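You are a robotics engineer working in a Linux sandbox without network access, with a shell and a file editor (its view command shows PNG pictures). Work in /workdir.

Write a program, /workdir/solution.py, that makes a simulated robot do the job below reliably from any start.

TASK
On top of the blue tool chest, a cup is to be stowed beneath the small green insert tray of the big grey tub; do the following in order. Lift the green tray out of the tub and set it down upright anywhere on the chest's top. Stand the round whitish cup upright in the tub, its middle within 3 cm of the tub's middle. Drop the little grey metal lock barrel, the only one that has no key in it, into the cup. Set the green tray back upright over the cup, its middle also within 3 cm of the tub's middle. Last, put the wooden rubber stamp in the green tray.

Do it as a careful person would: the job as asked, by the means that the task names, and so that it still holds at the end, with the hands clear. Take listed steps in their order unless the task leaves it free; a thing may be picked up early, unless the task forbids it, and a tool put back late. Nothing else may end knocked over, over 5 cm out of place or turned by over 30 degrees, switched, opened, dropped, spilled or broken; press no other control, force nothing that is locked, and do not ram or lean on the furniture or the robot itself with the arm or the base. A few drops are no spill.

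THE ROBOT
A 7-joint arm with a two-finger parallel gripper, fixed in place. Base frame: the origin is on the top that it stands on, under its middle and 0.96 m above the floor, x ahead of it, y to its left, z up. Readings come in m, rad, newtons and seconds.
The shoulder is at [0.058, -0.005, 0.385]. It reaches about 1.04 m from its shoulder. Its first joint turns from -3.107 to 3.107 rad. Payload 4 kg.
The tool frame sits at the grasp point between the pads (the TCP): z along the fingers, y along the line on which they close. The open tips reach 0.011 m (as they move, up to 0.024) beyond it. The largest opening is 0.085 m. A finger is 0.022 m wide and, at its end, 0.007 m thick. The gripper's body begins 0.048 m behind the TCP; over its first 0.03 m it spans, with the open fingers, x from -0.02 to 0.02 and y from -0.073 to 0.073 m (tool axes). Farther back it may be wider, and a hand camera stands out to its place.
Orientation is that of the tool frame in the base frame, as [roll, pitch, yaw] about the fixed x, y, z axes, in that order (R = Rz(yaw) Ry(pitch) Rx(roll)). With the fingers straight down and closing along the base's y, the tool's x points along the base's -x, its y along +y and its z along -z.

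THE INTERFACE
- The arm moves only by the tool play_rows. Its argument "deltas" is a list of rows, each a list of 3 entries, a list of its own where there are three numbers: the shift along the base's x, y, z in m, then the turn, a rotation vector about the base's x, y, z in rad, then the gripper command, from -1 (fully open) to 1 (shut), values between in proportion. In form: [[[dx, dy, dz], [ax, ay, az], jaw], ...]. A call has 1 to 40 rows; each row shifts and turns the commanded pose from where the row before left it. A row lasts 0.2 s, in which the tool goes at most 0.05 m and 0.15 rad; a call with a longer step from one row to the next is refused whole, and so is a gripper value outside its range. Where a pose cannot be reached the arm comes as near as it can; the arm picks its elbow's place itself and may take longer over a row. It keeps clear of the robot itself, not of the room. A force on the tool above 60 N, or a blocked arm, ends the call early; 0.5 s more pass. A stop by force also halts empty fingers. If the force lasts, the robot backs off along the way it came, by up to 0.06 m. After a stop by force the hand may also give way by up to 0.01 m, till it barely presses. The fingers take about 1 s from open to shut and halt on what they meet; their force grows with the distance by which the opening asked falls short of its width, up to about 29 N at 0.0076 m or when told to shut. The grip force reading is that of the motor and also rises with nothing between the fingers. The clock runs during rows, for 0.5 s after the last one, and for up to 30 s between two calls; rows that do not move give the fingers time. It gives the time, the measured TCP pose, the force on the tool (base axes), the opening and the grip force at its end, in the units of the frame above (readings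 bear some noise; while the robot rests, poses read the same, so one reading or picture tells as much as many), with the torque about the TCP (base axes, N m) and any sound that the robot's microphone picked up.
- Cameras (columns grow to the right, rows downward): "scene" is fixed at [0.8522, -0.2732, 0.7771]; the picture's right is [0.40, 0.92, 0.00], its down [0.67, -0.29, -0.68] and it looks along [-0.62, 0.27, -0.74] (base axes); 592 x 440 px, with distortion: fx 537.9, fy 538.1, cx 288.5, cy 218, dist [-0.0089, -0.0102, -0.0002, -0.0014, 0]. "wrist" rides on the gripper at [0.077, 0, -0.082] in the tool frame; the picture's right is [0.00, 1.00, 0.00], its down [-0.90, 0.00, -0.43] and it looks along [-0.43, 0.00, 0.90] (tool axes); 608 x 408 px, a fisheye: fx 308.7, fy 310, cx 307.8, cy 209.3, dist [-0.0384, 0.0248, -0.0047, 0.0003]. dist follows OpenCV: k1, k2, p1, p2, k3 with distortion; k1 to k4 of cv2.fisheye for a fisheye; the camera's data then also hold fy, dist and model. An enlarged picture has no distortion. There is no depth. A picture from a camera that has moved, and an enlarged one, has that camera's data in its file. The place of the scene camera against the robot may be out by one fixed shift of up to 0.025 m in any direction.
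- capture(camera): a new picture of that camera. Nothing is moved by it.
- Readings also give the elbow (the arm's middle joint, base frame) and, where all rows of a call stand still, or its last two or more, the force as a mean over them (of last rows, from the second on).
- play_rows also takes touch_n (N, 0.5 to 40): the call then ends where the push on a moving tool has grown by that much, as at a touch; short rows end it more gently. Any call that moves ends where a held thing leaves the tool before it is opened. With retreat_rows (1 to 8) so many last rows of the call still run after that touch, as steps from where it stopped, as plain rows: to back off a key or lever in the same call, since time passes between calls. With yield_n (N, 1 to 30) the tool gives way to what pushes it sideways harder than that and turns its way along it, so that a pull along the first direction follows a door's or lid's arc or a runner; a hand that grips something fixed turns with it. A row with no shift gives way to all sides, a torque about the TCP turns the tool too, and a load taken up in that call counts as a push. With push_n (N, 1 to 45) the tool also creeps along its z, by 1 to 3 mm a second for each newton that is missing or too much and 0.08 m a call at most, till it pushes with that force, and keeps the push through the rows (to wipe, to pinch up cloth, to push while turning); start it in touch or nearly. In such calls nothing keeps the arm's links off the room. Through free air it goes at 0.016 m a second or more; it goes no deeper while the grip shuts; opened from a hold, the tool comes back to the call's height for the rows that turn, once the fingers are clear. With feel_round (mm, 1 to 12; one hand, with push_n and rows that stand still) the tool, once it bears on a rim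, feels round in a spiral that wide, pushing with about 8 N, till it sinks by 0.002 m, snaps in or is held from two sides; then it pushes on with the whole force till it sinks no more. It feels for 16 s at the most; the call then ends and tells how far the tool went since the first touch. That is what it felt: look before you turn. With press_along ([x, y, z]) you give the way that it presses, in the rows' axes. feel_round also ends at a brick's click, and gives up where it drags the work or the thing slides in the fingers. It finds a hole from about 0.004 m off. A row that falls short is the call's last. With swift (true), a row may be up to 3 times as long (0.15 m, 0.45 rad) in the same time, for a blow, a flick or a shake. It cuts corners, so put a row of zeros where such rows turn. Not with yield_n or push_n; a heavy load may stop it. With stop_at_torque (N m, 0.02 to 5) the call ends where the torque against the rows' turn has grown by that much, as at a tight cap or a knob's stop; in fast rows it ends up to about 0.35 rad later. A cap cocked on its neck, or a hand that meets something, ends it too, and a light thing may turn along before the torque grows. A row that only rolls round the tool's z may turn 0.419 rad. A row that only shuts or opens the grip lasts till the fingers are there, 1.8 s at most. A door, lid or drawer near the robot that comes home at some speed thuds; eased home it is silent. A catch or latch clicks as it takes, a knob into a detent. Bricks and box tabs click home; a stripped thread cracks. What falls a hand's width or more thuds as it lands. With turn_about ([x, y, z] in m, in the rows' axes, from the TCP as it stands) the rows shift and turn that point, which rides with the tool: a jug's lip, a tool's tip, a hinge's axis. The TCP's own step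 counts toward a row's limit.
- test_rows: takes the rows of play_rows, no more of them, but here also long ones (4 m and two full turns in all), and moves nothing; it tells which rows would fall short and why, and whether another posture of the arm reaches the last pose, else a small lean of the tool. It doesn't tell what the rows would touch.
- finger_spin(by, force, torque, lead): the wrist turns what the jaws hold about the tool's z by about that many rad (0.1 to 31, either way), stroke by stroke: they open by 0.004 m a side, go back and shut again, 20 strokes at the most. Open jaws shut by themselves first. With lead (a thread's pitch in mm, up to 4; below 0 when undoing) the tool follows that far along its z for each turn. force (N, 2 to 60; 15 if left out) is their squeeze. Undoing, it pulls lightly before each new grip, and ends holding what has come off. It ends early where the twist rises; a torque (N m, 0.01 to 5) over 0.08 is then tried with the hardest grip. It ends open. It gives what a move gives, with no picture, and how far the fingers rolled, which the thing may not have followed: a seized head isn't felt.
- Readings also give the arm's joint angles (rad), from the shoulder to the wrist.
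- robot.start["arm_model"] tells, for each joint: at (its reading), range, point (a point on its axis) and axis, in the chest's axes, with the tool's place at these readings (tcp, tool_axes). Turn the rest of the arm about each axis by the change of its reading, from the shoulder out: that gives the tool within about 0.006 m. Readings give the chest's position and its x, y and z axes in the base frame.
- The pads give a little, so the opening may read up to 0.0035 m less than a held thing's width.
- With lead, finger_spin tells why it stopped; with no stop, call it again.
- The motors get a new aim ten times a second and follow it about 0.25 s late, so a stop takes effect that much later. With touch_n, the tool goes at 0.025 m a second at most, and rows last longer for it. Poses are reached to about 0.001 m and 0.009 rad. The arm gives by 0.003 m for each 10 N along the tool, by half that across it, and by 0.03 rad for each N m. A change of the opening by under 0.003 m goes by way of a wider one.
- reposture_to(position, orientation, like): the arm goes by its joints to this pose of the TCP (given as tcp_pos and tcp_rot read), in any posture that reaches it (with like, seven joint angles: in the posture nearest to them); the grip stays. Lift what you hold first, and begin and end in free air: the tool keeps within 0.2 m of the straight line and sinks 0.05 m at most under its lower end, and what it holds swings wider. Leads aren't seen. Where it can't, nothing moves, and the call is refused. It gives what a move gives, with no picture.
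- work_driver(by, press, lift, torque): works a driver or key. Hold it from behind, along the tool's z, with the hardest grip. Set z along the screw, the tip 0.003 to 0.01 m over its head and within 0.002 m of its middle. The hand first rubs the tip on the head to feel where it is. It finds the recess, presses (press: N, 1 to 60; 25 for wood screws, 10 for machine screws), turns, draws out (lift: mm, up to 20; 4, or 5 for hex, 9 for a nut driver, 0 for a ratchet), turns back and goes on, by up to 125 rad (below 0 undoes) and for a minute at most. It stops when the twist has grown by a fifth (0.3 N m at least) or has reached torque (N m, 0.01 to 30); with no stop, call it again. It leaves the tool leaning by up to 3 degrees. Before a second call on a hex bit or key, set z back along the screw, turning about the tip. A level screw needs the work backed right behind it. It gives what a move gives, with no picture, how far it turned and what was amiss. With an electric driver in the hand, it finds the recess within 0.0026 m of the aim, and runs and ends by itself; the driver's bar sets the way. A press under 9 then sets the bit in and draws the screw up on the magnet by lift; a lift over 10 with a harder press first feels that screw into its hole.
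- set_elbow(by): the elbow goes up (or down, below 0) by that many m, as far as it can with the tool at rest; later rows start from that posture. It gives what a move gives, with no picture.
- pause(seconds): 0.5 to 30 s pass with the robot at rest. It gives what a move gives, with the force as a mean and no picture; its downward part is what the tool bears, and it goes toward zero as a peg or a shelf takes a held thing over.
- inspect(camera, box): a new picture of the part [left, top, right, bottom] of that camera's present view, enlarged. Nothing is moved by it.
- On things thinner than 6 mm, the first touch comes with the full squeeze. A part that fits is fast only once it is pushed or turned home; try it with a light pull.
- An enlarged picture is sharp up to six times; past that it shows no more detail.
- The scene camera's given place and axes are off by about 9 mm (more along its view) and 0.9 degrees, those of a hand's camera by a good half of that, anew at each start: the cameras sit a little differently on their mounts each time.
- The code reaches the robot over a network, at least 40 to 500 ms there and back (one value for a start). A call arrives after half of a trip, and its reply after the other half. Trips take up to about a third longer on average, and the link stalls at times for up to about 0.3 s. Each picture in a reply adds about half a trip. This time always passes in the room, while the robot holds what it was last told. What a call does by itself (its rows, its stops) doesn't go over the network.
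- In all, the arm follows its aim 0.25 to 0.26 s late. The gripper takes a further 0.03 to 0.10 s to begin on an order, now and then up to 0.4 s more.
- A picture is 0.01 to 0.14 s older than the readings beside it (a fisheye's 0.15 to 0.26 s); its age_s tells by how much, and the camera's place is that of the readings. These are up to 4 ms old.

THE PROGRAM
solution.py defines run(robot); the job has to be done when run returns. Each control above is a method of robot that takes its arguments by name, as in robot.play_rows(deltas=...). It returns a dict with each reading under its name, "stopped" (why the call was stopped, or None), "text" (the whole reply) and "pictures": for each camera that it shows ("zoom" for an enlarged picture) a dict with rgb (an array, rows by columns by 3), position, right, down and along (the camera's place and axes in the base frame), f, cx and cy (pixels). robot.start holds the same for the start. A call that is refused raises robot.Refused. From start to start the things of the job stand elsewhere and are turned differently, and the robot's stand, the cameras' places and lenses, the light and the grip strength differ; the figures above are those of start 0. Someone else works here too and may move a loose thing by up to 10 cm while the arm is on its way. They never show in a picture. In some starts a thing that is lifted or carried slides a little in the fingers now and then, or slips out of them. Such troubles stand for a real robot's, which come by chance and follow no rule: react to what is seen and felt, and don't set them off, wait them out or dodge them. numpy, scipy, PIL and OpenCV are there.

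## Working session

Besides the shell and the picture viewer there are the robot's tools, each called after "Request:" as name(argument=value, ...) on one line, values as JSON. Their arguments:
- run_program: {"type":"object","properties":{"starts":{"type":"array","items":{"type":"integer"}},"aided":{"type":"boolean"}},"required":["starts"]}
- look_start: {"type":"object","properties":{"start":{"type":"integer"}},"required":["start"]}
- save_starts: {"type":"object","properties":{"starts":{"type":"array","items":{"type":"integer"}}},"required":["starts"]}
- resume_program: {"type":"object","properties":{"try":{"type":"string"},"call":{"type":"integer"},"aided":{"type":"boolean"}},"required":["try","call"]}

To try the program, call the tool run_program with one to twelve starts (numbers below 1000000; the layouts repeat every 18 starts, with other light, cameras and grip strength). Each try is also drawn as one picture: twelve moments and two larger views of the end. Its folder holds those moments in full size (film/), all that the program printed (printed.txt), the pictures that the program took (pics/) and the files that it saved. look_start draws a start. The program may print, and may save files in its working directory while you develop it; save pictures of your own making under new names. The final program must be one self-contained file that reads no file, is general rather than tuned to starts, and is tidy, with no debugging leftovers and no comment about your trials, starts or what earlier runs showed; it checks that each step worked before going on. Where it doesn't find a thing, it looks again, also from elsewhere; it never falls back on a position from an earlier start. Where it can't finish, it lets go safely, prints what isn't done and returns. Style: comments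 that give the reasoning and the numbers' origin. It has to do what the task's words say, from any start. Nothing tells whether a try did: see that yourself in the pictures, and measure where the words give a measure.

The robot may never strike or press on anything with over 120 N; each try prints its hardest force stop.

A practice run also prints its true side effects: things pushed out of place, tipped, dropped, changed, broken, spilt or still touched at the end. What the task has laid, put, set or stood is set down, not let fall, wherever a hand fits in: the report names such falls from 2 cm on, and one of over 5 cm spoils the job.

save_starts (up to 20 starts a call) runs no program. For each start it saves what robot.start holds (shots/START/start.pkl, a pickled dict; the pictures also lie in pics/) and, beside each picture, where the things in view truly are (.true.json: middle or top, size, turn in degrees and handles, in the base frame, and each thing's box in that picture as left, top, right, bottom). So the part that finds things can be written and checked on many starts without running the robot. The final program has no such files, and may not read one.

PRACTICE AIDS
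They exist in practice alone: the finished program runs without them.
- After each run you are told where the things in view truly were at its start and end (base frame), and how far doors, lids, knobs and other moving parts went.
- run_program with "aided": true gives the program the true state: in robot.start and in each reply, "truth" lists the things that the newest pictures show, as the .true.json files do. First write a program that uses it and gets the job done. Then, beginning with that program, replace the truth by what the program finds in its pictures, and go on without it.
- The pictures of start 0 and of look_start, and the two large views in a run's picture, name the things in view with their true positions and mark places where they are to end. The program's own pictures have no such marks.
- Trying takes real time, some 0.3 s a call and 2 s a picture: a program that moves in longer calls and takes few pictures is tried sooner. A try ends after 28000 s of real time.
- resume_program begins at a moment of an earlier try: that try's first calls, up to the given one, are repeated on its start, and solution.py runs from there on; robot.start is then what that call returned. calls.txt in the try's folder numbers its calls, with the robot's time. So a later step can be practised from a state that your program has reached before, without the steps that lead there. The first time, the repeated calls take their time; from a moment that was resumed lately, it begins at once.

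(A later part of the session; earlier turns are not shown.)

View /tmp/m0.png

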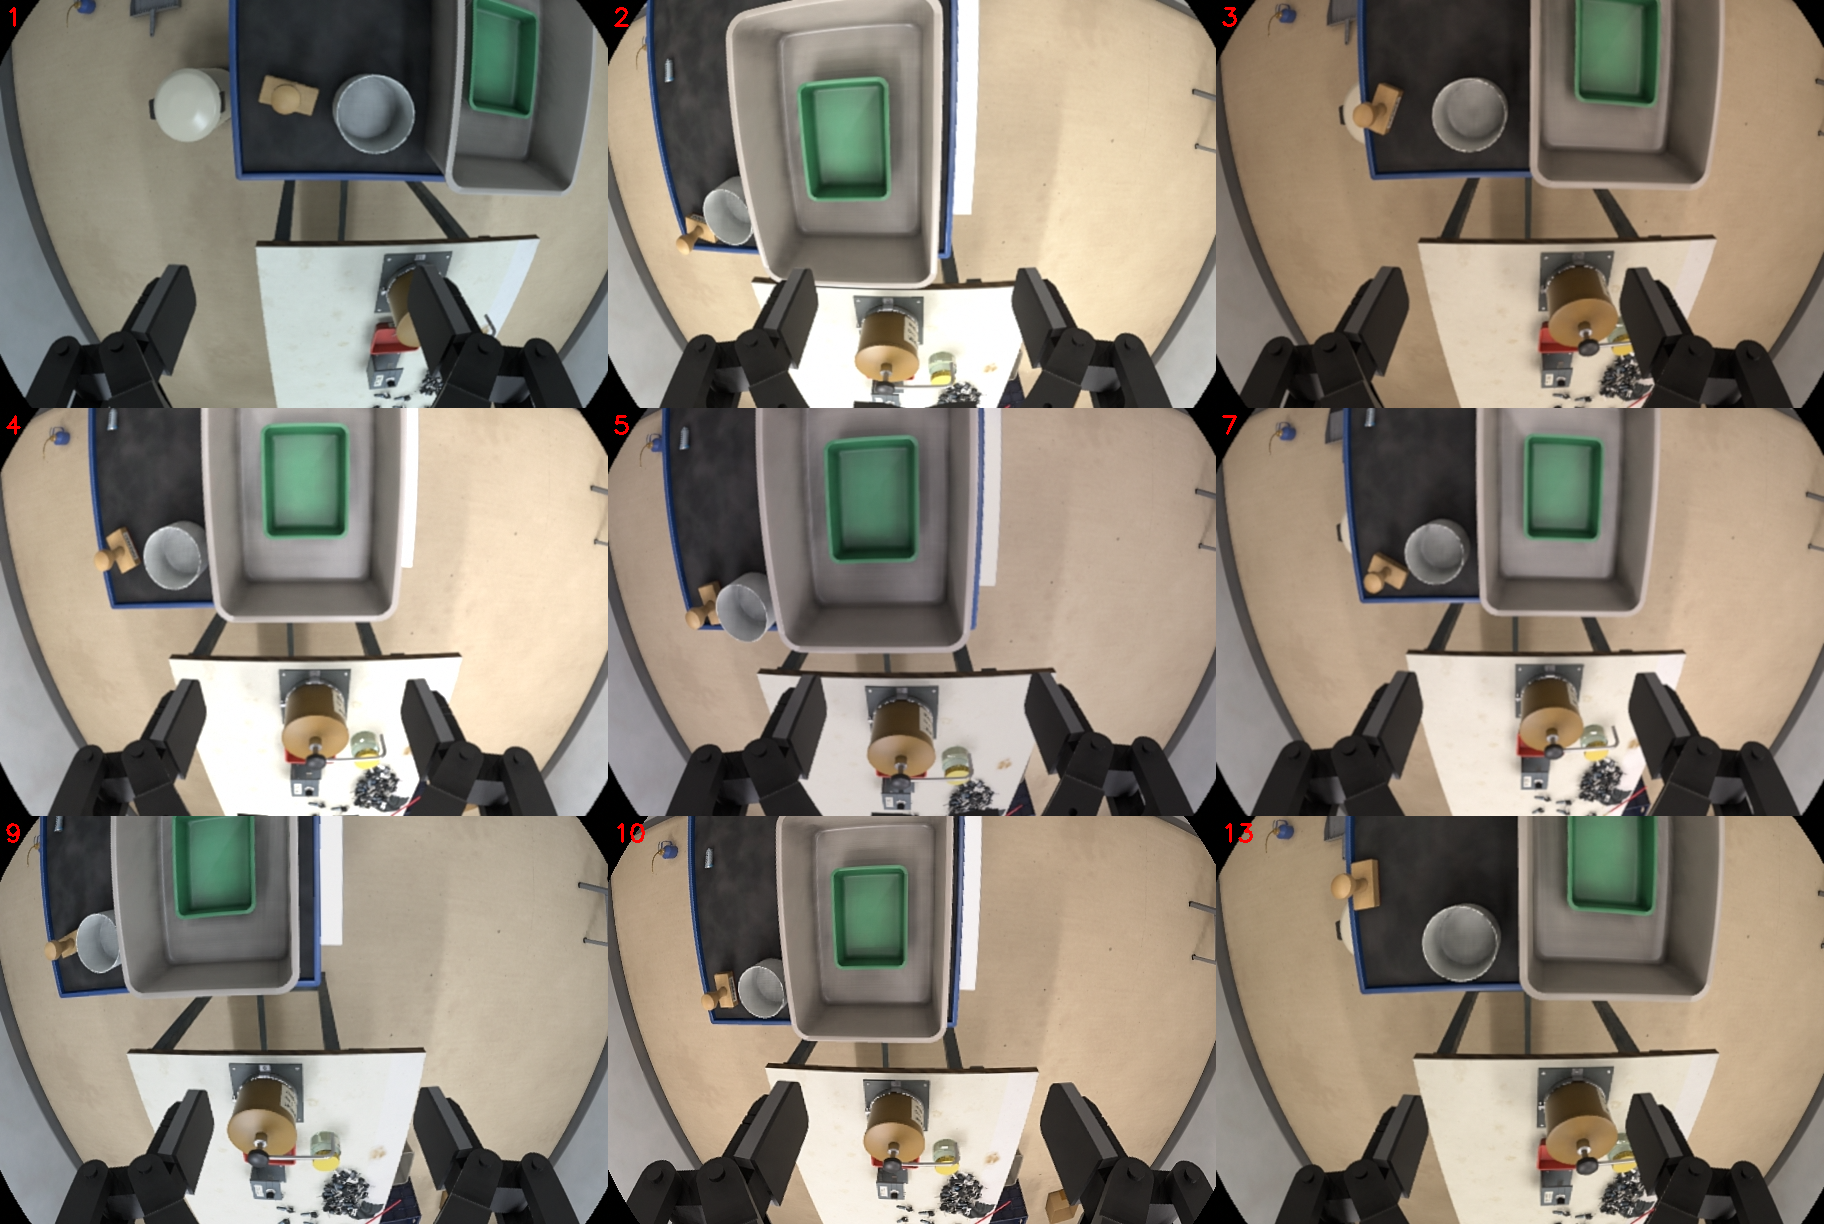

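```bash
cd /workdir; python3 -c "
import json,pickle,math
for s in range(18):
    d=pickle.load(open(f'shots/{s}/start.pkl','rb'))
    p=d['tcp_pos']
    print(s,p,round(math.atan2(p[1],p[0]-0.06),2),d['joint angles'],d['elbow'], d['pictures']['wrist']['position']-p, d['pictures']['wrist']['along'],d['pictures']['wrist']['cx'],d['pictures']['scene']['f'])
"
mkdir -p dev
cat > solution.py <<'EOF'
import numpy as np, pickle
from scipy.spatial.transform import Rotation as Rot

def down(psi):
    return Rot.from_euler('xyz',[np.pi,0,psi]).as_matrix()
class A:
    def __init__(s,robot):
        s.r=robot; s.last=robot.start; s.jaw=-1
    def pose(s):
        return np.array(s.last['tcp_pos']),Rot.from_euler('xyz',s.last['tcp_rot']).as_matrix()
    def go(s,p,R,**kw):
        p0,R0=s.pose()
        d=np.array(p)-p0; w=Rot.from_matrix(R@R0.T).as_rotvec()
        n=int(max(1,np.ceil(np.linalg.norm(d)/0.04),np.ceil(np.linalg.norm(w)/0.14)))
        s.last=s.r.play_rows(deltas=[[list(d/n),list(w/n),s.jaw]]*n,**kw)
        print(s.last['text'].replace('\n',' | '), list(s.last['pictures']))
def run(robot):
    a=A(robot)
    print([x for x in dir(robot) if not x.startswith('_')])
    a.go([0.40,-0.1,0.3],down(np.pi))
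    r=robot.capture(camera='wrist'); print(r['text'], r.keys())
    a.go([0.40,-0.1,0.3],down(-np.pi/2))
    r=robot.capture(camera='wrist')
    r=robot.inspect(camera='scene',box=[150,0,450,220]); print(r['text'], {k:v for k,v in r['pictures']['zoom'].items() if k!='rgb'}, r['pictures']['zoom']['rgb'].shape)
    a.go([0.40,-0.1,0.3],down(0))
    r=robot.capture(camera='wrist')
    a.go([0.32,0.06,0.15],down(-np.pi/2))
    r=robot.capture(camera='wrist')
    r=robot.inspect(camera='wrist',box=[150,50,450,300]); print(r['text'], {k:v for k,v in r['pictures']['zoom'].items() if k!='rgb'}, r['pictures']['zoom']['rgb'].shape)
    r=robot.inspect(camera='scene',box=[230,60,500,300])
    a.go([0.48,-0.14,0.15],down(-np.pi/2))
    r=robot.capture(camera='wrist')
    r=robot.inspect(camera='wrist',box=[150,50,450,300])
    r=robot.inspect(camera='scene',box=[220,310,340,440])
    a.go([0.27,-0.2,0.15],down(-np.pi/2))
    a.go([0.27,-0.2,0.08],down(-np.pi/2))
    r=robot.capture(camera='wrist')
    r=robot.inspect(camera='wrist',box=[250,130,370,250])
    r=robot.capture(camera='scene')
EOF
```

```text
0 [0.4952, -0.331, 0.2979] -0.65 [-0.482, 0.653, 0.309, 1.302, -0.199, 1.216, -2.342] [0.2856, -0.1227, 0.7181] [-0.0768 -0.0012  0.0826] [ 4.316e-01  1.000e-04 -9.021e-01] 307.8 537.9
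1 [0.5112, -0.1838, 0.29] -0.39 [0.017, 0.578, 0.651, 1.559, -0.374, 1.133, -2.428] [0.292, -0.0031, 0.7361] [-0.0763  0.0009  0.0822] [ 0.4288 -0.0011 -0.9034] 307.8 470.8
2 [0.4012, 0.1395, 0.2857] 0.39 [-0.227, 0.41, -0.819, 1.92, 0.363, 0.963, 2.381] [0.2158, -0.0432, 0.7733] [-0.0764 -0.0009  0.0823] [ 4.316e-01  3.000e-04 -9.020e-01] 307.8 541.5
3 [0.5094, -0.106, 0.3141] -0.23 [0.368, 0.569, 0.953, 1.618, -0.489, 1.211, -2.456] [0.2759, 0.0764, 0.7375] [-0.0779  0.0014  0.0824] [ 0.4312 -0.0014 -0.9022] 307.8 553.1
4 [0.4772, 0.0611, 0.3251] 0.15 [-0.478, 0.51, -0.927, 1.684, 0.438, 1.171, 2.578] [0.234, -0.099, 0.7556] [-0.0773  0.0012  0.0823] [ 0.4288  0.     -0.9034] 307.8 456.7
5 [0.4553, 0.1116, 0.293] 0.28 [-0.346, 0.529, -0.909, 1.777, 0.469, 1.072, 2.41] [0.2519, -0.0761, 0.7514] [-0.077   0.0009  0.0822] [ 0.4312  0.0014 -0.9022] 307.8 544.2
6 [0.4545, 0.2979, 0.3563] 0.65 [0.532, 0.489, -0.18, 1.386, 0.087, 1.276, 2.424] [0.2288, 0.0965, 0.7567] [-0.0759  0.0003  0.0821] [ 0.4309  0.0017 -0.9024] 307.8 472.9
7 [0.4621, 0.0085, 0.3626] 0.02 [-0.826, 0.747, -1.529, 1.663, 0.75, 1.475, 2.365] [0.2439, -0.214, 0.6971] [-0.0767  0.0012  0.0825] [ 4.308e-01  6.000e-04 -9.025e-01] 307.8 564.3
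8 [0.3005, -0.3802, 0.3279] -1.01 [-0.96, 0.403, 0.072, 1.609, -0.031, 1.131, -2.103] [0.1491, -0.1402, 0.7696] [-0.0777 -0.0001  0.0823] [ 0.4298 -0.0013 -0.9029] 307.8 535.3
9 [0.5212, 0.1734, 0.3237] 0.36 [-0.061, 0.606, -0.709, 1.445, 0.403, 1.237, 2.45] [0.295, -0.0199, 0.7319] [-0.0779  0.0006  0.0822] [ 4.310e-01  4.000e-04 -9.023e-01] 307.8 586.8
10 [0.4221, 0.0793, 0.3857] 0.22 [-0.688, 0.447, -1.295, 1.703, 0.443, 1.333, 2.45] [0.1904, -0.1207, 0.766] [-0.0764  0.0007  0.0823] [ 4.317e-01 -6.000e-04 -9.020e-01] 307.8 605.4
11 [0.3667, -0.3466, 0.2795] -0.85 [-0.791, 0.485, 0.087, 1.649, -0.049, 1.009, -2.25] [0.1945, -0.1442, 0.7603] [-0.0759 -0.0002  0.0821] [ 0.4307  0.     -0.9025] 307.8 462.1
12 [0.4972, -0.3133, 0.323] -0.62 [-0.396, 0.62, 0.408, 1.297, -0.244, 1.274, -2.335] [0.2833, -0.0991, 0.7248] [-0.0759 -0.0005  0.0824] [ 4.311e-01  1.000e-04 -9.023e-01] 307.8 473.5
13 [0.5262, -0.0393, 0.2954] -0.08 [0.52, 0.621, 0.983, 1.628, -0.548, 1.192, -2.557] [0.2815, 0.1198, 0.7259] [-7.59e-02 -1.00e-04  8.23e-02] [ 4.311e-01  7.000e-04 -9.023e-01] 307.8 552.4
14 [0.4705, -0.2932, 0.3241] -0.62 [-0.405, 0.538, 0.356, 1.428, -0.192, 1.211, -2.36] [0.2555, -0.0908, 0.746] [-0.0757  0.0005  0.0823] [ 4.306e-01 -3.000e-04 -9.025e-01] 307.8 528.1
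15 [0.2458, -0.4295, 0.2829] -1.16 [-1.101, 0.492, 0.096, 1.627, -0.054, 1.026, -1.929] [0.1431, -0.1781, 0.7525] [-0.0761 -0.0004  0.0821] [ 0.43   -0.0022 -0.9028] 307.8 511.4
16 [0.5393, 0.0651, 0.2831] 0.13 [-0.431, 0.745, -0.998, 1.541, 0.653, 1.218, 2.463] [0.3116, -0.1267, 0.6986] [-0.0759  0.0007  0.0825] [ 0.4299  0.0022 -0.9029] 307.8 515.9
17 [0.2819, -0.3633, 0.3568] -1.02 [-0.967, 0.323, 0.079, 1.632, -0.026, 1.189, -2.091] [0.1309, -0.115, 0.7842] [-0.0764  0.0009  0.0824] [ 0.43    0.     -0.9029] 307.8 446.1
```

Request:
run_program(starts=[0], aided=true)

```text
start 0: the program ran to its end; ended at 24 s after 20 calls; force stops 0; side effects: none; picture: runs/002_start0/film.png
truly, at the start (base frame, m): parts tray middle [0.395, 0.06, 0.022], turned 180.0 degrees; tool chest top top [0.23, -0.04, 0.0], turned 180.0 degrees; spare pot middle [0.48, -0.11, 0.03], turned 180.0 degrees; key tote top [0.395, 0.06, 0.004], turned -90.0 degrees; torn-seal barrel middle [0.267, -0.221, 0.006], turned 177.0 degrees; rubber stamp middle [0.527, -0.197, 0.039], turned -163.0 degrees
truly, at the end (base frame, m): parts tray middle [0.395, 0.06, 0.022], turned 180.0 degrees; tool chest top top [0.23, -0.04, 0.0], turned 180.0 degrees; spare pot middle [0.48, -0.11, 0.03], turned 180.0 degrees; key tote top [0.395, 0.06, 0.004], turned -90.0 degrees; torn-seal barrel middle [0.267, -0.221, 0.006], turned 177.0 degrees; rubber stamp middle [0.527, -0.197, 0.039], turned -163.0 degrees; key tote middle [0.395, 0.06, 0.05], turned -90.0 degrees; top tool chest drawer middle [0.23, 0.059, -0.088], slid to 0.0 (shut 0.0, open 0.375)
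truly, parts that move: top tool chest drawer slides from 0 (shut) to 375 (open) mm: 0 at the start, 0 to 0 on the way, 0 at the end
rist_torque: [0.02, -0.01, -0.01] | width: 0.0848 | gripper_force: 0.1 | joint angles: [-0.489, 0.248, -0.239, 1.958, 0.072, 0.941, 0.218] | elbow: [0.1491, -0.0535, 0.7923] | joints allow a turn about the tool's z of: [3.491, -4.189] | chest position: [0.0, -0.0001, 0.3848] | chest axes: [[1.0, 0.0, 0.0], [0.0, 1.0, 0.0], [0.0, 0.0, 1.0]] []
time: 13.3 | tcp_pos: [0.3213, 0.0608, 0.1511] | tcp_rot: [3.141, -0.002, -1.569] | contact_force: [-0.4, 0.8, 0.8] | wrist_torque: [-0.01, -0.01, 0.02] | width: 0.0848 | gripper_force: 0.0 | joint angles: [0.283, 0.45, 0.073, 2.421, -0.113, 0.274, -1.674] | elbow: [0.2406, 0.0452, 0.7665] | joints allow a turn about the tool's z of: [2.618, -6.283] | chest position: [0.0, -0.0001, 0.3848] | chest axes: [[1.0, 0.0, 0.0], [0.0, 1.0, 0.0], [0.0, 0.0, 1.0]] []
1.64 times; it has an f, cx and cy of its own {'position': array([ 0.3218, -0.0175,  0.2335]), 'right': array([-1.0e+00, -5.7e-03, -9.0e-04]), 'down': array([-0.0056,  0.9024,  0.4309]), 'along': array([-0.0016,  0.4309, -0.9024]), 'f': 506.9, 'cx': 323.2, 'cy': 381.0, 'age_s': 0.209} (608, 608, 3)
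time: 17.3 | tcp_pos: [0.4785, -0.1412, 0.1475] | tcp_rot: [3.141, 0.002, -1.574] | contact_force: [-0.2, -0.1, 0.7] | wrist_torque: [0.02, 0.0, -0.04] | width: 0.0848 | gripper_force: 0.0 | joint angles: [-0.318, 0.67, 0.017, 1.861, -0.023, 0.611, -1.223] | elbow: [0.307, -0.0863, 0.713] | joints allow a turn about the tool's z of: [2.793, -5.411] | chest position: [0.0, -0.0001, 0.3848] | chest axes: [[1.0, 0.0, 0.0], [0.0, 1.0, 0.0], [0.0, 0.0, 1.0]] []
time: 21.1 | tcp_pos: [0.2746, -0.1958, 0.1499] | tcp_rot: [-3.138, 0.003, -1.573] | contact_force: [0.7, 0.1, -0.6] | wrist_torque: [0.01, -0.02, 0.01] | width: 0.0848 | gripper_force: 0.1 | joint angles: [-0.761, 0.478, -0.016, 2.349, 0.007, 0.314, -0.831] | elbow: [0.1961, -0.1364, 0.7577] | joints allow a turn about the tool's z of: [3.491, -5.236] | chest position: [0.0, -0.0001, 0.3848] | chest axes: [[1.0, 0.0, 0.0], [0.0, 1.0, 0.0], [0.0, 0.0, 1.0]] []
time: 22.4 | tcp_pos: [0.2685, -0.2016, 0.0803] | tcp_rot: [-3.138, 0.003, -1.563] | contact_force: [-0.5, 0.7, 0.4] | wrist_torque: [-0.03, -0.01, -0.02] | width: 0.0848 | gripper_force: 0.0 | joint angles: [-0.785, 0.712, -0.009, 2.381, 0.012, 0.051, -0.798] | elbow: [0.2508, -0.1992, 0.7025] | joints allow a turn about the tool's z of: [3.665, -5.236] | chest position: [0.0, -0.0001, 0.3848] | chest axes: [[1.0, 0.0, 0.0], [0.0, 1.0, 0.0], [0.0, 0.0, 1.0]] []
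```

```bash
cd /workdir; ls -R runs/002_start0; cat runs/002_start0/calls.txt | cut -c1-200; head -8 runs/002_start0/printed.txt | cut -c1-700
```

```text
runs/002_start0:
calls.txt
film
film.png
pics
printed.txt
solution.py

runs/002_start0/film:
00_0s.png
01_0s.png
02_6s.png
03_6s.png
04_13s.png
05_13s.png
06_18s.png
07_18s.png
08_23s.png
09_23s.png
10_24s.png
11_24s.png

runs/002_start0/pics:
000_scene.json
000_scene.png
000_wrist.json
000_wrist.png
002_wrist.json
002_wrist.png
005_wrist.json
005_wrist.png
006_zoom.json
006_zoom.png
008_wrist.json
008_wrist.png
011_wrist.json
011_wrist.png
012_zoom.json
012_zoom.png
013_zoom.json
013_zoom.png
015_wrist.json
015_wrist.png
016_zoom.json
016_zoom.png
017_zoom.json
017_zoom.png
021_wrist.json
021_wrist.png
022_zoom.json
022_zoom.png
023_scene.json
023_scene.png
1 2.2 s play_rows
2 2.5 s capture
3 5.8 s play_rows
4 6.1 s capture
5 6.4 s inspect
6 9.7 s play_rows
7 10.0 s capture
8 13.3 s play_rows
9 13.5 s capture
10 13.9 s inspect
11 14.2 s inspect
12 17.3 s play_rows
13 17.6 s capture
14 17.9 s inspect
15 18.3 s inspect
16 21.1 s play_rows
17 22.4 s play_rows
18 22.7 s capture
19 23.1 s inspect
20 23.4 s capture
['Refused', 'start']
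time: 2.2 | tcp_pos: [0.3998, -0.0994, 0.2988] | tcp_rot: [-3.14, 0.002, 3.142] | contact_force: [0.0, -0.5, -1.1] | wrist_torque: [-0.02, 0.0, -0.01] | width: 0.0848 | gripper_force: 0.1 | joint angles: [-0.03, 0.239, 0.314, 1.97, -0.091, 0.942, -2.754] | elbow: [0.1628, -0.0077, 0.792] | joints allow a turn about the tool's z of: [0.349, -6.283] | chest position: [0.0, -0.0001, 0.3848] | chest axes: [[1.0, 0.0, 0.0], [0.0, 1.0, 0.0], [0.0, 0.0, 1.0]] []
taken dict_keys(['stopped', 'text', 'taken', 'truth', 'pictures'])
time: 5.8 | tcp_pos: [0.4007, -0.1014, 0.3008] | tcp_rot: [3.137, 0.0, -1.573] | contact_force: [0.4, 0.7, 0.6] | wrist_torque: [0.01, 0.01, -0.04] | width: 0.0848 | gripper_force: 0.1 | joint angles: [-0.279, 0.243, 0.014, 1.95, -0.003, 0.953, -1.276] | elbow: [0.1549, -0.0316, 0.7922] | joints allow a turn about the tool's z of: [1.92, -5.585] | chest position: [0.0, -0.0001, 0.3848] | chest axes: [[1.0, 0.0, 0.0], [0.0, 1.0, 0.0], [0.0, 0.0, 1.0]] []
1.97 times; it has an f, cx and cy of its own {'position': array([ 0.8522, -0.2732,  0.7771]), 'right': array([0.3962, 0.9182, 0.    ]), 'down': array([ 0.6749, -0.2912, -0.678 ]), 'along': array([-0.6225,  0.2686, -0.7351]), 'f': 1058.5, 'cx': 272.6, 'cy': 435.1, 'age_s': 0.056} (444, 592, 3)
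time: 9.7 | tcp_pos: [0.3983, -0.1002, 0.2993] | tcp_rot: [3.142, -0.002, 0.003] | contact_force: [0.5, -0.5, 0.0] | wrist_torque: [0.02, -0.01, -0.01] | width: 0.0848 | gripper_force: 0.1 | joint angles: [-0.489, 0.248, -0.239, 1.958, 0.072, 0.941, 0.218] | elbow: [0.1491, -0.0535, 0.7923] | joints allow a turn about the tool's z of: [3.491, -4.189] | chest position: [0.0, -0.0001, 0.3848] | chest axes: [[1.0, 0.0, 0.0], [0.0, 1.0, 0.0], [0.0, 0.0, 1.0]] []
time: 13.3 | tcp_pos: [0.3213, 0.0608, 0.1511] | tcp_rot: [3.141, -0.002, -1.569] | contact_force: [-0.4, 0.8, 0.8] | wrist_torque: [-0.01, -0.01, 0.02] | width: 0.0848 | gripper_force: 0.0 | joint angles: [0.283, 0.45, 0.073, 2.421, -0.113, 0.274, -1.674] | elbow: [0.2406, 0.0452, 0.7665] | joints allow a turn about the tool's z of: [2.618, -6.283] | chest position: [0.0, -0.0001, 0.3848] | chest axes: [[1.0, 0.0, 0.0], [0.0, 1.0, 0.0], [0.0, 0.0, 1.0]] []
1.64 times; it has an f, cx and cy of its own {'position': array([ 0.3218, -0.0175,  0.2335]), 'right': array([-1.0e+00, -5.7e-03, -9.0e-04]), 'down': array([-0.0056,  0.9024,  0.4309]), 'along': array([-0.0016,  0.4309, -0.9024]), 'f': 506.9, 'cx': 323.2, 'cy': 381.0, 'age_s': 0.209} (608, 608, 3)
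```

```bash
cd /workdir; cat > dev/mont.py <<'EOF'
import sys,cv2,numpy as np
def mont(ims,cols=3,w=608,h=440,labels=None):
    out=[]
    for i,im in enumerate(ims):
        s=min(w/im.shape[1],h/im.shape[0]); im=cv2.resize(im,None,fx=s,fy=s,interpolation=cv2.INTER_AREA if s<1 else cv2.INTER_CUBIC)
        c=np.zeros((h,w,3),np.uint8); c[:im.shape[0],:im.shape[1]]=im[:h,:w]
        if labels: cv2.putText(c,labels[i],(5,18),0,0.55,(0,0,255),2)
        out.append(c)
    while len(out)%cols: out.append(np.zeros((h,w,3),np.uint8))
    return np.vstack([np.hstack(out[i:i+cols]) for i in range(0,len(out),cols)])
if __name__=='__main__':
    cols=int(sys.argv[1]); w=int(sys.argv[2]); h=int(sys.argv[3]); fs=sys.argv[4:]
    cv2.imwrite('/tmp/m.png',mont([cv2.imread(f) for f in fs],cols,w,h,[f.split('/')[-1][:-4] for f in fs]))
EOF
cd runs/002_start0/pics; python3 ../../../dev/mont.py 3 608 440 005_wrist.png 006_zoom.png 008_wrist.png 011_wrist.png 012_zoom.png 013_zoom.png 016_zoom.png 017_zoom.png 022_zoom.png
```

```text
(no output)
```

View /tmp/m.png

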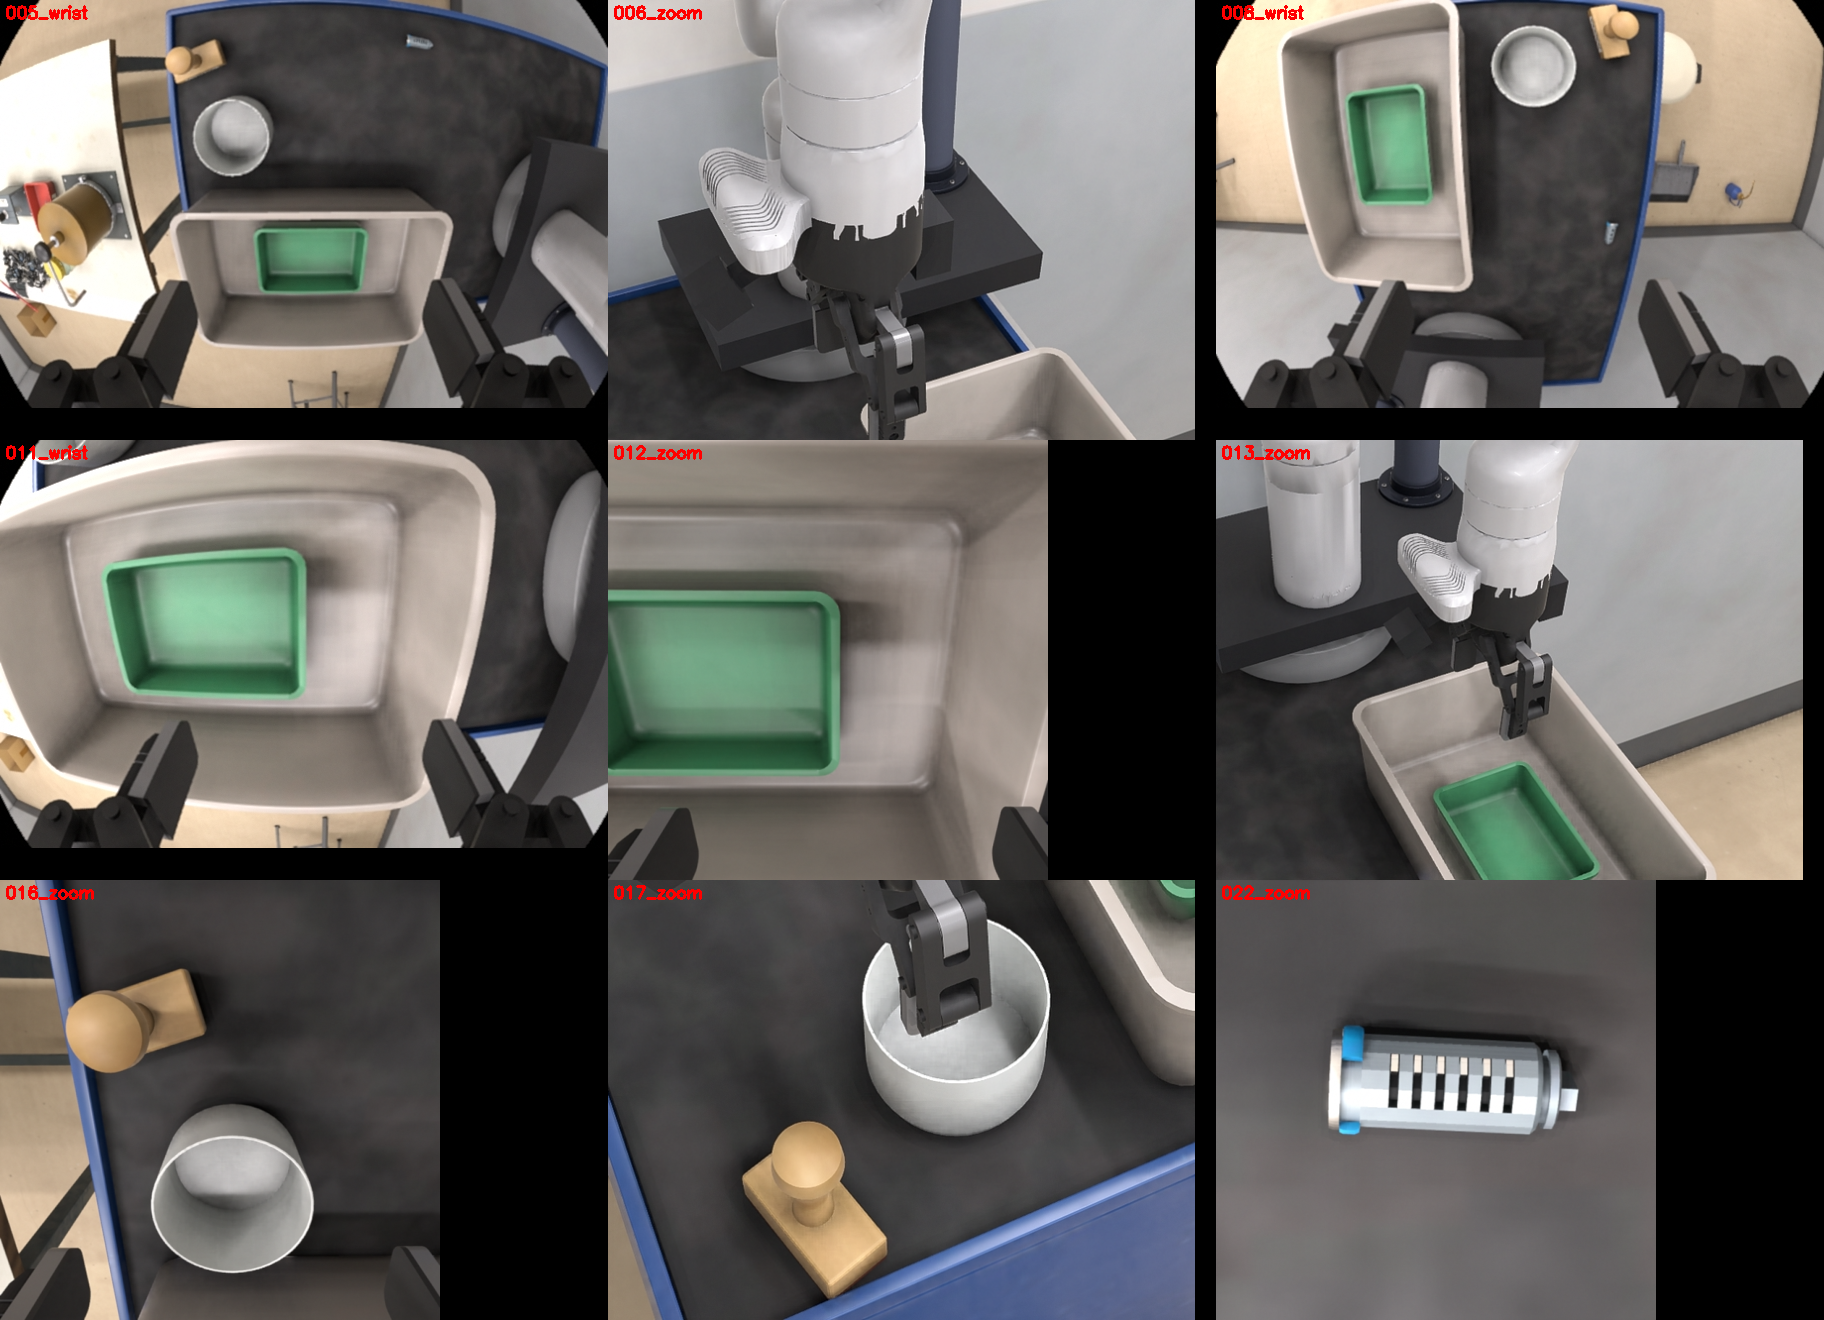

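```bash
cd /workdir; cat > solution.py <<'EOF'
import numpy as np, pickle
from scipy.spatial.transform import Rotation as Rot
def down(psi):
    return Rot.from_euler('xyz',[np.pi,0,psi]).as_matrix()
class A:
    def __init__(s,robot):
        s.r=robot; s.last=robot.start; s.jaw=-1
        s.p=np.array(s.last['tcp_pos']); s.R=Rot.from_euler('xyz',s.last['tcp_rot']).as_matrix()
    def go(s,p,R,**kw):
        d=np.array(p)-s.p; w=Rot.from_matrix(R@s.R.T).as_rotvec()
        n=int(max(1,np.ceil(np.linalg.norm(d)/0.04),np.ceil(np.linalg.norm(w)/0.14)))
        s.last=s.r.play_rows(deltas=[[list(d/n),list(w/n),s.jaw]]*n+[[[0,0,0],[0,0,0],s.jaw]]*6,**kw)
        s.p=np.array(p); s.R=R
        print(np.round(np.array(s.last['tcp_pos'])-s.p,4),s.last['text'].replace('\n',' | ')[:290])
def run(robot):
    a=A(robot); out=[]
    c=robot.start['pictures']['scene']
    p=c['position']+0.5*c['along']+0.07*c['down']
    a.go([0.5,-0.2,0.38],down(-np.pi/2))
    z=c['down']/np.linalg.norm(c['down']); x=-c['right']; x=x-z*(x@z); x/=np.linalg.norm(x)
    R=np.c_[x,np.cross(z,x),z]
    a.go(p,R)
    out.append((a.last,robot.inspect(camera='scene',box=[120,60,460,330])))
    R2=R@Rot.from_euler('z',-np.pi/2).as_matrix()
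    a.go(p,R2)
    for w in (0.085,0.05,0.03,0.015,0.0):
        a.jaw=1-2*w/0.085
        a.go(p,R2)
        out.append((a.last,robot.inspect(camera='scene',box=[120,60,460,330]),robot.capture(camera='wrist')))
    pickle.dump(out,open('out.pkl','wb'))
    print(robot.test_rows(deltas=[[[-0.35,0,-0.2],[0,0,0],1]]))
    print(robot.test_rows(deltas=[[[0,0,0.02],[0,0,0],1]]))
    print(robot.pause(seconds=1))
EOF
```

```text
(no output)
```

Request:
run_program(starts=[0], aided=true)

```text
start 0: the program ran to its end; ended at 31 s after 22 calls; force stops 0; side effects: none; picture: runs/003_start0/film.png
truly, at the start (base frame, m): parts tray middle [0.395, 0.06, 0.022], turned 180.0 degrees; tool chest top top [0.23, -0.04, 0.0], turned 180.0 degrees; spare pot middle [0.48, -0.11, 0.03], turned 180.0 degrees; key tote top [0.395, 0.06, 0.004], turned -90.0 degrees; torn-seal barrel middle [0.267, -0.221, 0.006], turned 177.0 degrees; rubber stamp middle [0.527, -0.197, 0.039], turned -163.0 degrees
truly, at the end (base frame, m): parts tray middle [0.395, 0.06, 0.022], turned 180.0 degrees; spare pot middle [0.48, -0.11, 0.03], turned 180.0 degrees; key tote top [0.395, 0.06, 0.004], turned -90.0 degrees; torn-seal barrel middle [0.267, -0.221, 0.006], turned 177.0 degrees; rubber stamp middle [0.527, -0.197, 0.039], turned -163.0 degrees; key tote middle [0.395, 0.06, 0.05], turned -90.0 degrees
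6, 0.436], 'yaw': 180.0}, {'name': 'spare pot', 'centre': [0.48, -0.11, 0.03], 'size': [0.082, 0.08, 0.06], 'yaw': 180.0, 'tilt': 0, 'foot_top_z': [0.0, 0.06]}, {'name': 'key tote', 'top': [0.395, 0.06, 0.004], 'size': [0.176, 0.276], 'yaw': -90.0}, {'name': 'torn-seal barrel', 'centre': [0.267, -0.221, 0.006], 'size': [0.014, 0.014, 0.033], 'yaw': 177.0, 'tilt': 88, 'foot_top_z': [-0.001, 0.014]}, {'name': 'rubber stamp', 'centre': [0.527, -0.197, 0.039], 'size': [0.062, 0.032, 0.078], 'yaw': -163.0, 'tilt': 0, 'foot_top_z': [0.0, 0.078]}, {'name': 'key tote', 'centre': [0.395, 0.06, 0.05], 'size': [0.2, 0.3, 0.1], 'yaw': -90.0, 'tilt': 0, 'foot_top_z': [0.0, 0.1]}], 'pictures': {}}
{'stopped': None, 'text': 'time: 31.2\ntcp_pos: [0.5877, -0.1595, 0.361]\ntcp_rot: [-3.136, -0.822, -0.408]\ncontact_force: [-0.6, 0.4, -0.3]\nmean force: [0.01, 0.06, -0.02]\nwrist_torque: [-0.03, -0.01, 0.02]\nwidth: 0.0\ngripper_force: 21.5\njoint angles: [0.232, 0.265, 0.557, 2.117, 0.925, -0.033, -1.094]\nelbow: [0.1731, 0.0195, 0.7893]\nchest position: [0.0, -0.0001, 0.3848]\nchest axes: [[1.0, 0.0, 0.0], [0.0, 1.0, 0.0], [0.0, 0.0, 1.0]]', 'time': 31.2, 'tcp_pos': [0.5877, -0.1595, 0.361], 'tcp_rot': [-3.136, -0.822, -0.408], 'contact_force': [-0.6, 0.4, -0.3], 'mean force': [0.01, 0.06, -0.02], 'wrist_torque': [-0.03, -0.01, 0.02], 'width': 0.0, 'gripper_force': 21.5, 'joint angles': [0.232, 0.265, 0.557, 2.117, 0.925, -0.033, -1.094], 'elbow': [0.1731, 0.0195, 0.7893], 'chest position': [0.0, -0.0001, 0.3848], 'chest axes': [[1.0, 0.0, 0.0], [0.0, 1.0, 0.0], [0.0, 0.0, 1.0]], 'truth': [{'name': 'parts tray', 'centre': [0.395, 0.06, 0.022], 'size': [0.14, 0.1, 0.035], 'yaw': 180.0, 'tilt': 0, 'foot_top_z': [0.004, 0.039]}, {'name': 'tool chest top', 'top': [0.23, -0.04, 0.0], 'size':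 [0.656, 0.436], 'yaw': 180.0}, {'name': 'spare pot', 'centre': [0.48, -0.11, 0.03], 'size': [0.082, 0.08, 0.06], 'yaw': 180.0, 'tilt': 0, 'foot_top_z': [0.0, 0.06]}, {'name': 'key tote', 'top': [0.395, 0.06, 0.004], 'size': [0.176, 0.276], 'yaw': -90.0}, {'name': 'torn-seal barrel', 'centre': [0.267, -0.221, 0.006], 'size': [0.014, 0.014, 0.033], 'yaw': 177.0, 'tilt': 88, 'foot_top_z': [-0.001, 0.014]}, {'name': 'rubber stamp', 'centre': [0.527, -0.197, 0.039], 'size': [0.062, 0.032, 0.078], 'yaw': -163.0, 'tilt': 0, 'foot_top_z': [0.0, 0.078]}, {'name': 'key tote', 'centre': [0.395, 0.06, 0.05], 'size': [0.2, 0.3, 0.1], 'yaw': -90.0, 'tilt': 0, 'foot_top_z': [0.0, 0.1]}], 'pictures': {}}
```

```bash
cd /workdir; cut -c1-420 runs/003_start0/printed.txt | head -10; ls runs/003_start0; cat > dev/grid.py <<'EOF'
import pickle,cv2,numpy as np,sys
sys.path.insert(0,'dev')
from mont import mont
from scipy.spatial.transform import Rotation as Rot
out=pickle.load(open('runs/003_start0/out.pkl','rb'))
ims=[]
for k,o in enumerate(out):
    l=o[0]; c=o[1]['pictures']['zoom']
    p=np.array(l['tcp_pos']); R=Rot.from_euler('xyz',l['tcp_rot']).as_matrix()
    ax=R[:,0] if k==0 else R[:,1]
    u,v=np.meshgrid(np.arange(-0.12,0.12,0.0004),np.arange(-0.2,0.04,0.0004))
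    P=p+u[...,None]*ax+v[...,None]*R[:,2]-c['position']
    Z=P@c['along']; X=c['f']*(P@c['right'])/Z+c['cx']; Y=c['f']*(P@c['down'])/Z+c['cy']
    im=cv2.remap(c['rgb'][:,:,::-1].copy(),X.astype('f4'),Y.astype('f4'),cv2.INTER_CUBIC)
    im=(255*(im/255.)**0.6).astype('u1')
    for i in range(0,600,50):
        col=(0,0,255) if i==300 else (0,255,255)
        cv2.line(im,(i,0),(i,600),col,1); cv2.line(im,(0,i),(600,i),(0,0,255) if i==500 else (0,255,255),1)
    ims.append(im); print(l['width'])
cv2.imwrite('/tmp/m.png',mont(ims,3,600,600))
EOF
python3 dev/grid.py
```

```text
[ 0.0006 -0.0003 -0.0016] time: 4.3 | tcp_pos: [0.5006, -0.2003, 0.3784] | tcp_rot: [-3.14, -0.002, -1.571] | contact_force: [-0.4, 0.1, -0.3] | mean force: [0.11, 0.14, 0.17] | wrist_torque: [-0.01, 0.03, 0.04] | width: 0.0848 | gripper_force: 0.1 | joint angles: [-0.454, 0.442, -0.038, 1.379, 0.017, 1.319, -1.155
[ 0.0009 -0.0007 -0.0006] time: 7.8 | tcp_pos: [0.5891, -0.16, 0.3615] | tcp_rot: [-2.316, 0.0, -1.976] | contact_force: [0.4, 0.7, 0.6] | mean force: [0.14, 0.0, -0.18] | wrist_torque: [0.02, -0.01, 0.02] | width: 0.0848 | gripper_force: 0.0 | joint angles: [0.188, 0.262, 0.499, 2.114, 0.195, -0.023, -1.93] | elbo
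[-0.0005 -0.0002 -0.0011] time: 12.6 | tcp_pos: [0.5877, -0.1595, 0.361] | tcp_rot: [-3.136, -0.822, -0.408] | contact_force: [0.1, 0.2, -0.3] | mean force: [0.14, -0.11, -0.02] | wrist_torque: [0.02, -0.01, -0.01] | width: 0.0848 | gripper_force: 0.1 | joint angles: [0.232, 0.265, 0.557, 2.117, 0.925, -0.033, -1.0
[-0.0005 -0.0002 -0.0011] time: 14.8 | tcp_pos: [0.5877, -0.1595, 0.361] | tcp_rot: [-3.136, -0.822, -0.408] | contact_force: [-0.3, -0.3, 0.7] | mean force: [-0.02, -0.01, 0.02] | wrist_torque: [0.0, 0.01, 0.01] | width: 0.0848 | gripper_force: 0.2 | joint angles: [0.232, 0.265, 0.557, 2.117, 0.925, -0.033, -1.094
[-0.0005 -0.0002 -0.0011] time: 18.3 | tcp_pos: [0.5877, -0.1595, 0.361] | tcp_rot: [-3.136, -0.822, -0.408] | contact_force: [0.1, 0.4, 0.1] | mean force: [0.18, -0.06, 0.24] | wrist_torque: [0.01, -0.01, 0.01] | width: 0.0504 | gripper_force: 0.1 | joint angles: [0.232, 0.265, 0.557, 2.117, 0.925, -0.033, -1.094]
[-0.0005 -0.0002 -0.0011] time: 21.6 | tcp_pos: [0.5877, -0.1595, 0.361] | tcp_rot: [-3.136, -0.822, -0.408] | contact_force: [0.0, 1.0, -0.3] | mean force: [-0.01, 0.12, 0.11] | wrist_torque: [0.0, -0.01, 0.0] | width: 0.0306 | gripper_force: 0.1 | joint angles: [0.232, 0.265, 0.557, 2.117, 0.925, -0.033, -1.094] 
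[-0.0005 -0.0002 -0.0011] time: 25.0 | tcp_pos: [0.5877, -0.1595, 0.361] | tcp_rot: [-3.136, -0.822, -0.408] | contact_force: [0.0, -0.9, -0.2] | mean force: [0.0, 0.05, -0.14] | wrist_torque: [0.01, -0.02, 0.02] | width: 0.0149 | gripper_force: 0.1 | joint angles: [0.232, 0.265, 0.557, 2.117, 0.925, -0.033, -1.094
[-0.0005 -0.0002 -0.0011] time: 28.1 | tcp_pos: [0.5877, -0.1595, 0.361] | tcp_rot: [-3.136, -0.822, -0.408] | contact_force: [-0.8, 0.6, -0.4] | mean force: [-0.16, 0.06, 0.13] | wrist_torque: [0.0, 0.03, 0.0] | width: 0.0 | gripper_force: 21.8 | joint angles: [0.232, 0.265, 0.557, 2.117, 0.925, -0.033, -1.094] | 
{'stopped': None, 'text': 'would fall short: row 1 (row 1: joint 4 at its end (1 is at the shoulder); short by 0.275 m and 0.0 rad; no clear posture reaches the last pose from here; it does with the tool turned by [0.332, -0.14, 0.384] rad about the base axes)', 'would fall short': 'row 1 (row 1: joint 4 at its end (1 is at the shoulder); short by 0.275 m and 0.0 rad; no clear posture reaches the last pose from here;
{'stopped': None, 'text': 'every row is in reach', 'every row is in reach': '', 'truth': [{'name': 'parts tray', 'centre': [0.395, 0.06, 0.022], 'size': [0.14, 0.1, 0.035], 'yaw': 180.0, 'tilt': 0, 'foot_top_z': [0.004, 0.039]}, {'name': 'tool chest top', 'top': [0.23, -0.04, 0.0], 'size': [0.656, 0.436], 'yaw': 180.0}, {'name': 'spare pot', 'centre': [0.48, -0.11, 0.03], 'size': [0.082, 0.08, 0.06], 'yaw': 180.0, 't
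calls.txt
film
film.png
out.pkl
pics
printed.txt
solution.py
0.0848
0.0848
0.0504
0.0306
0.0149
0.0
```

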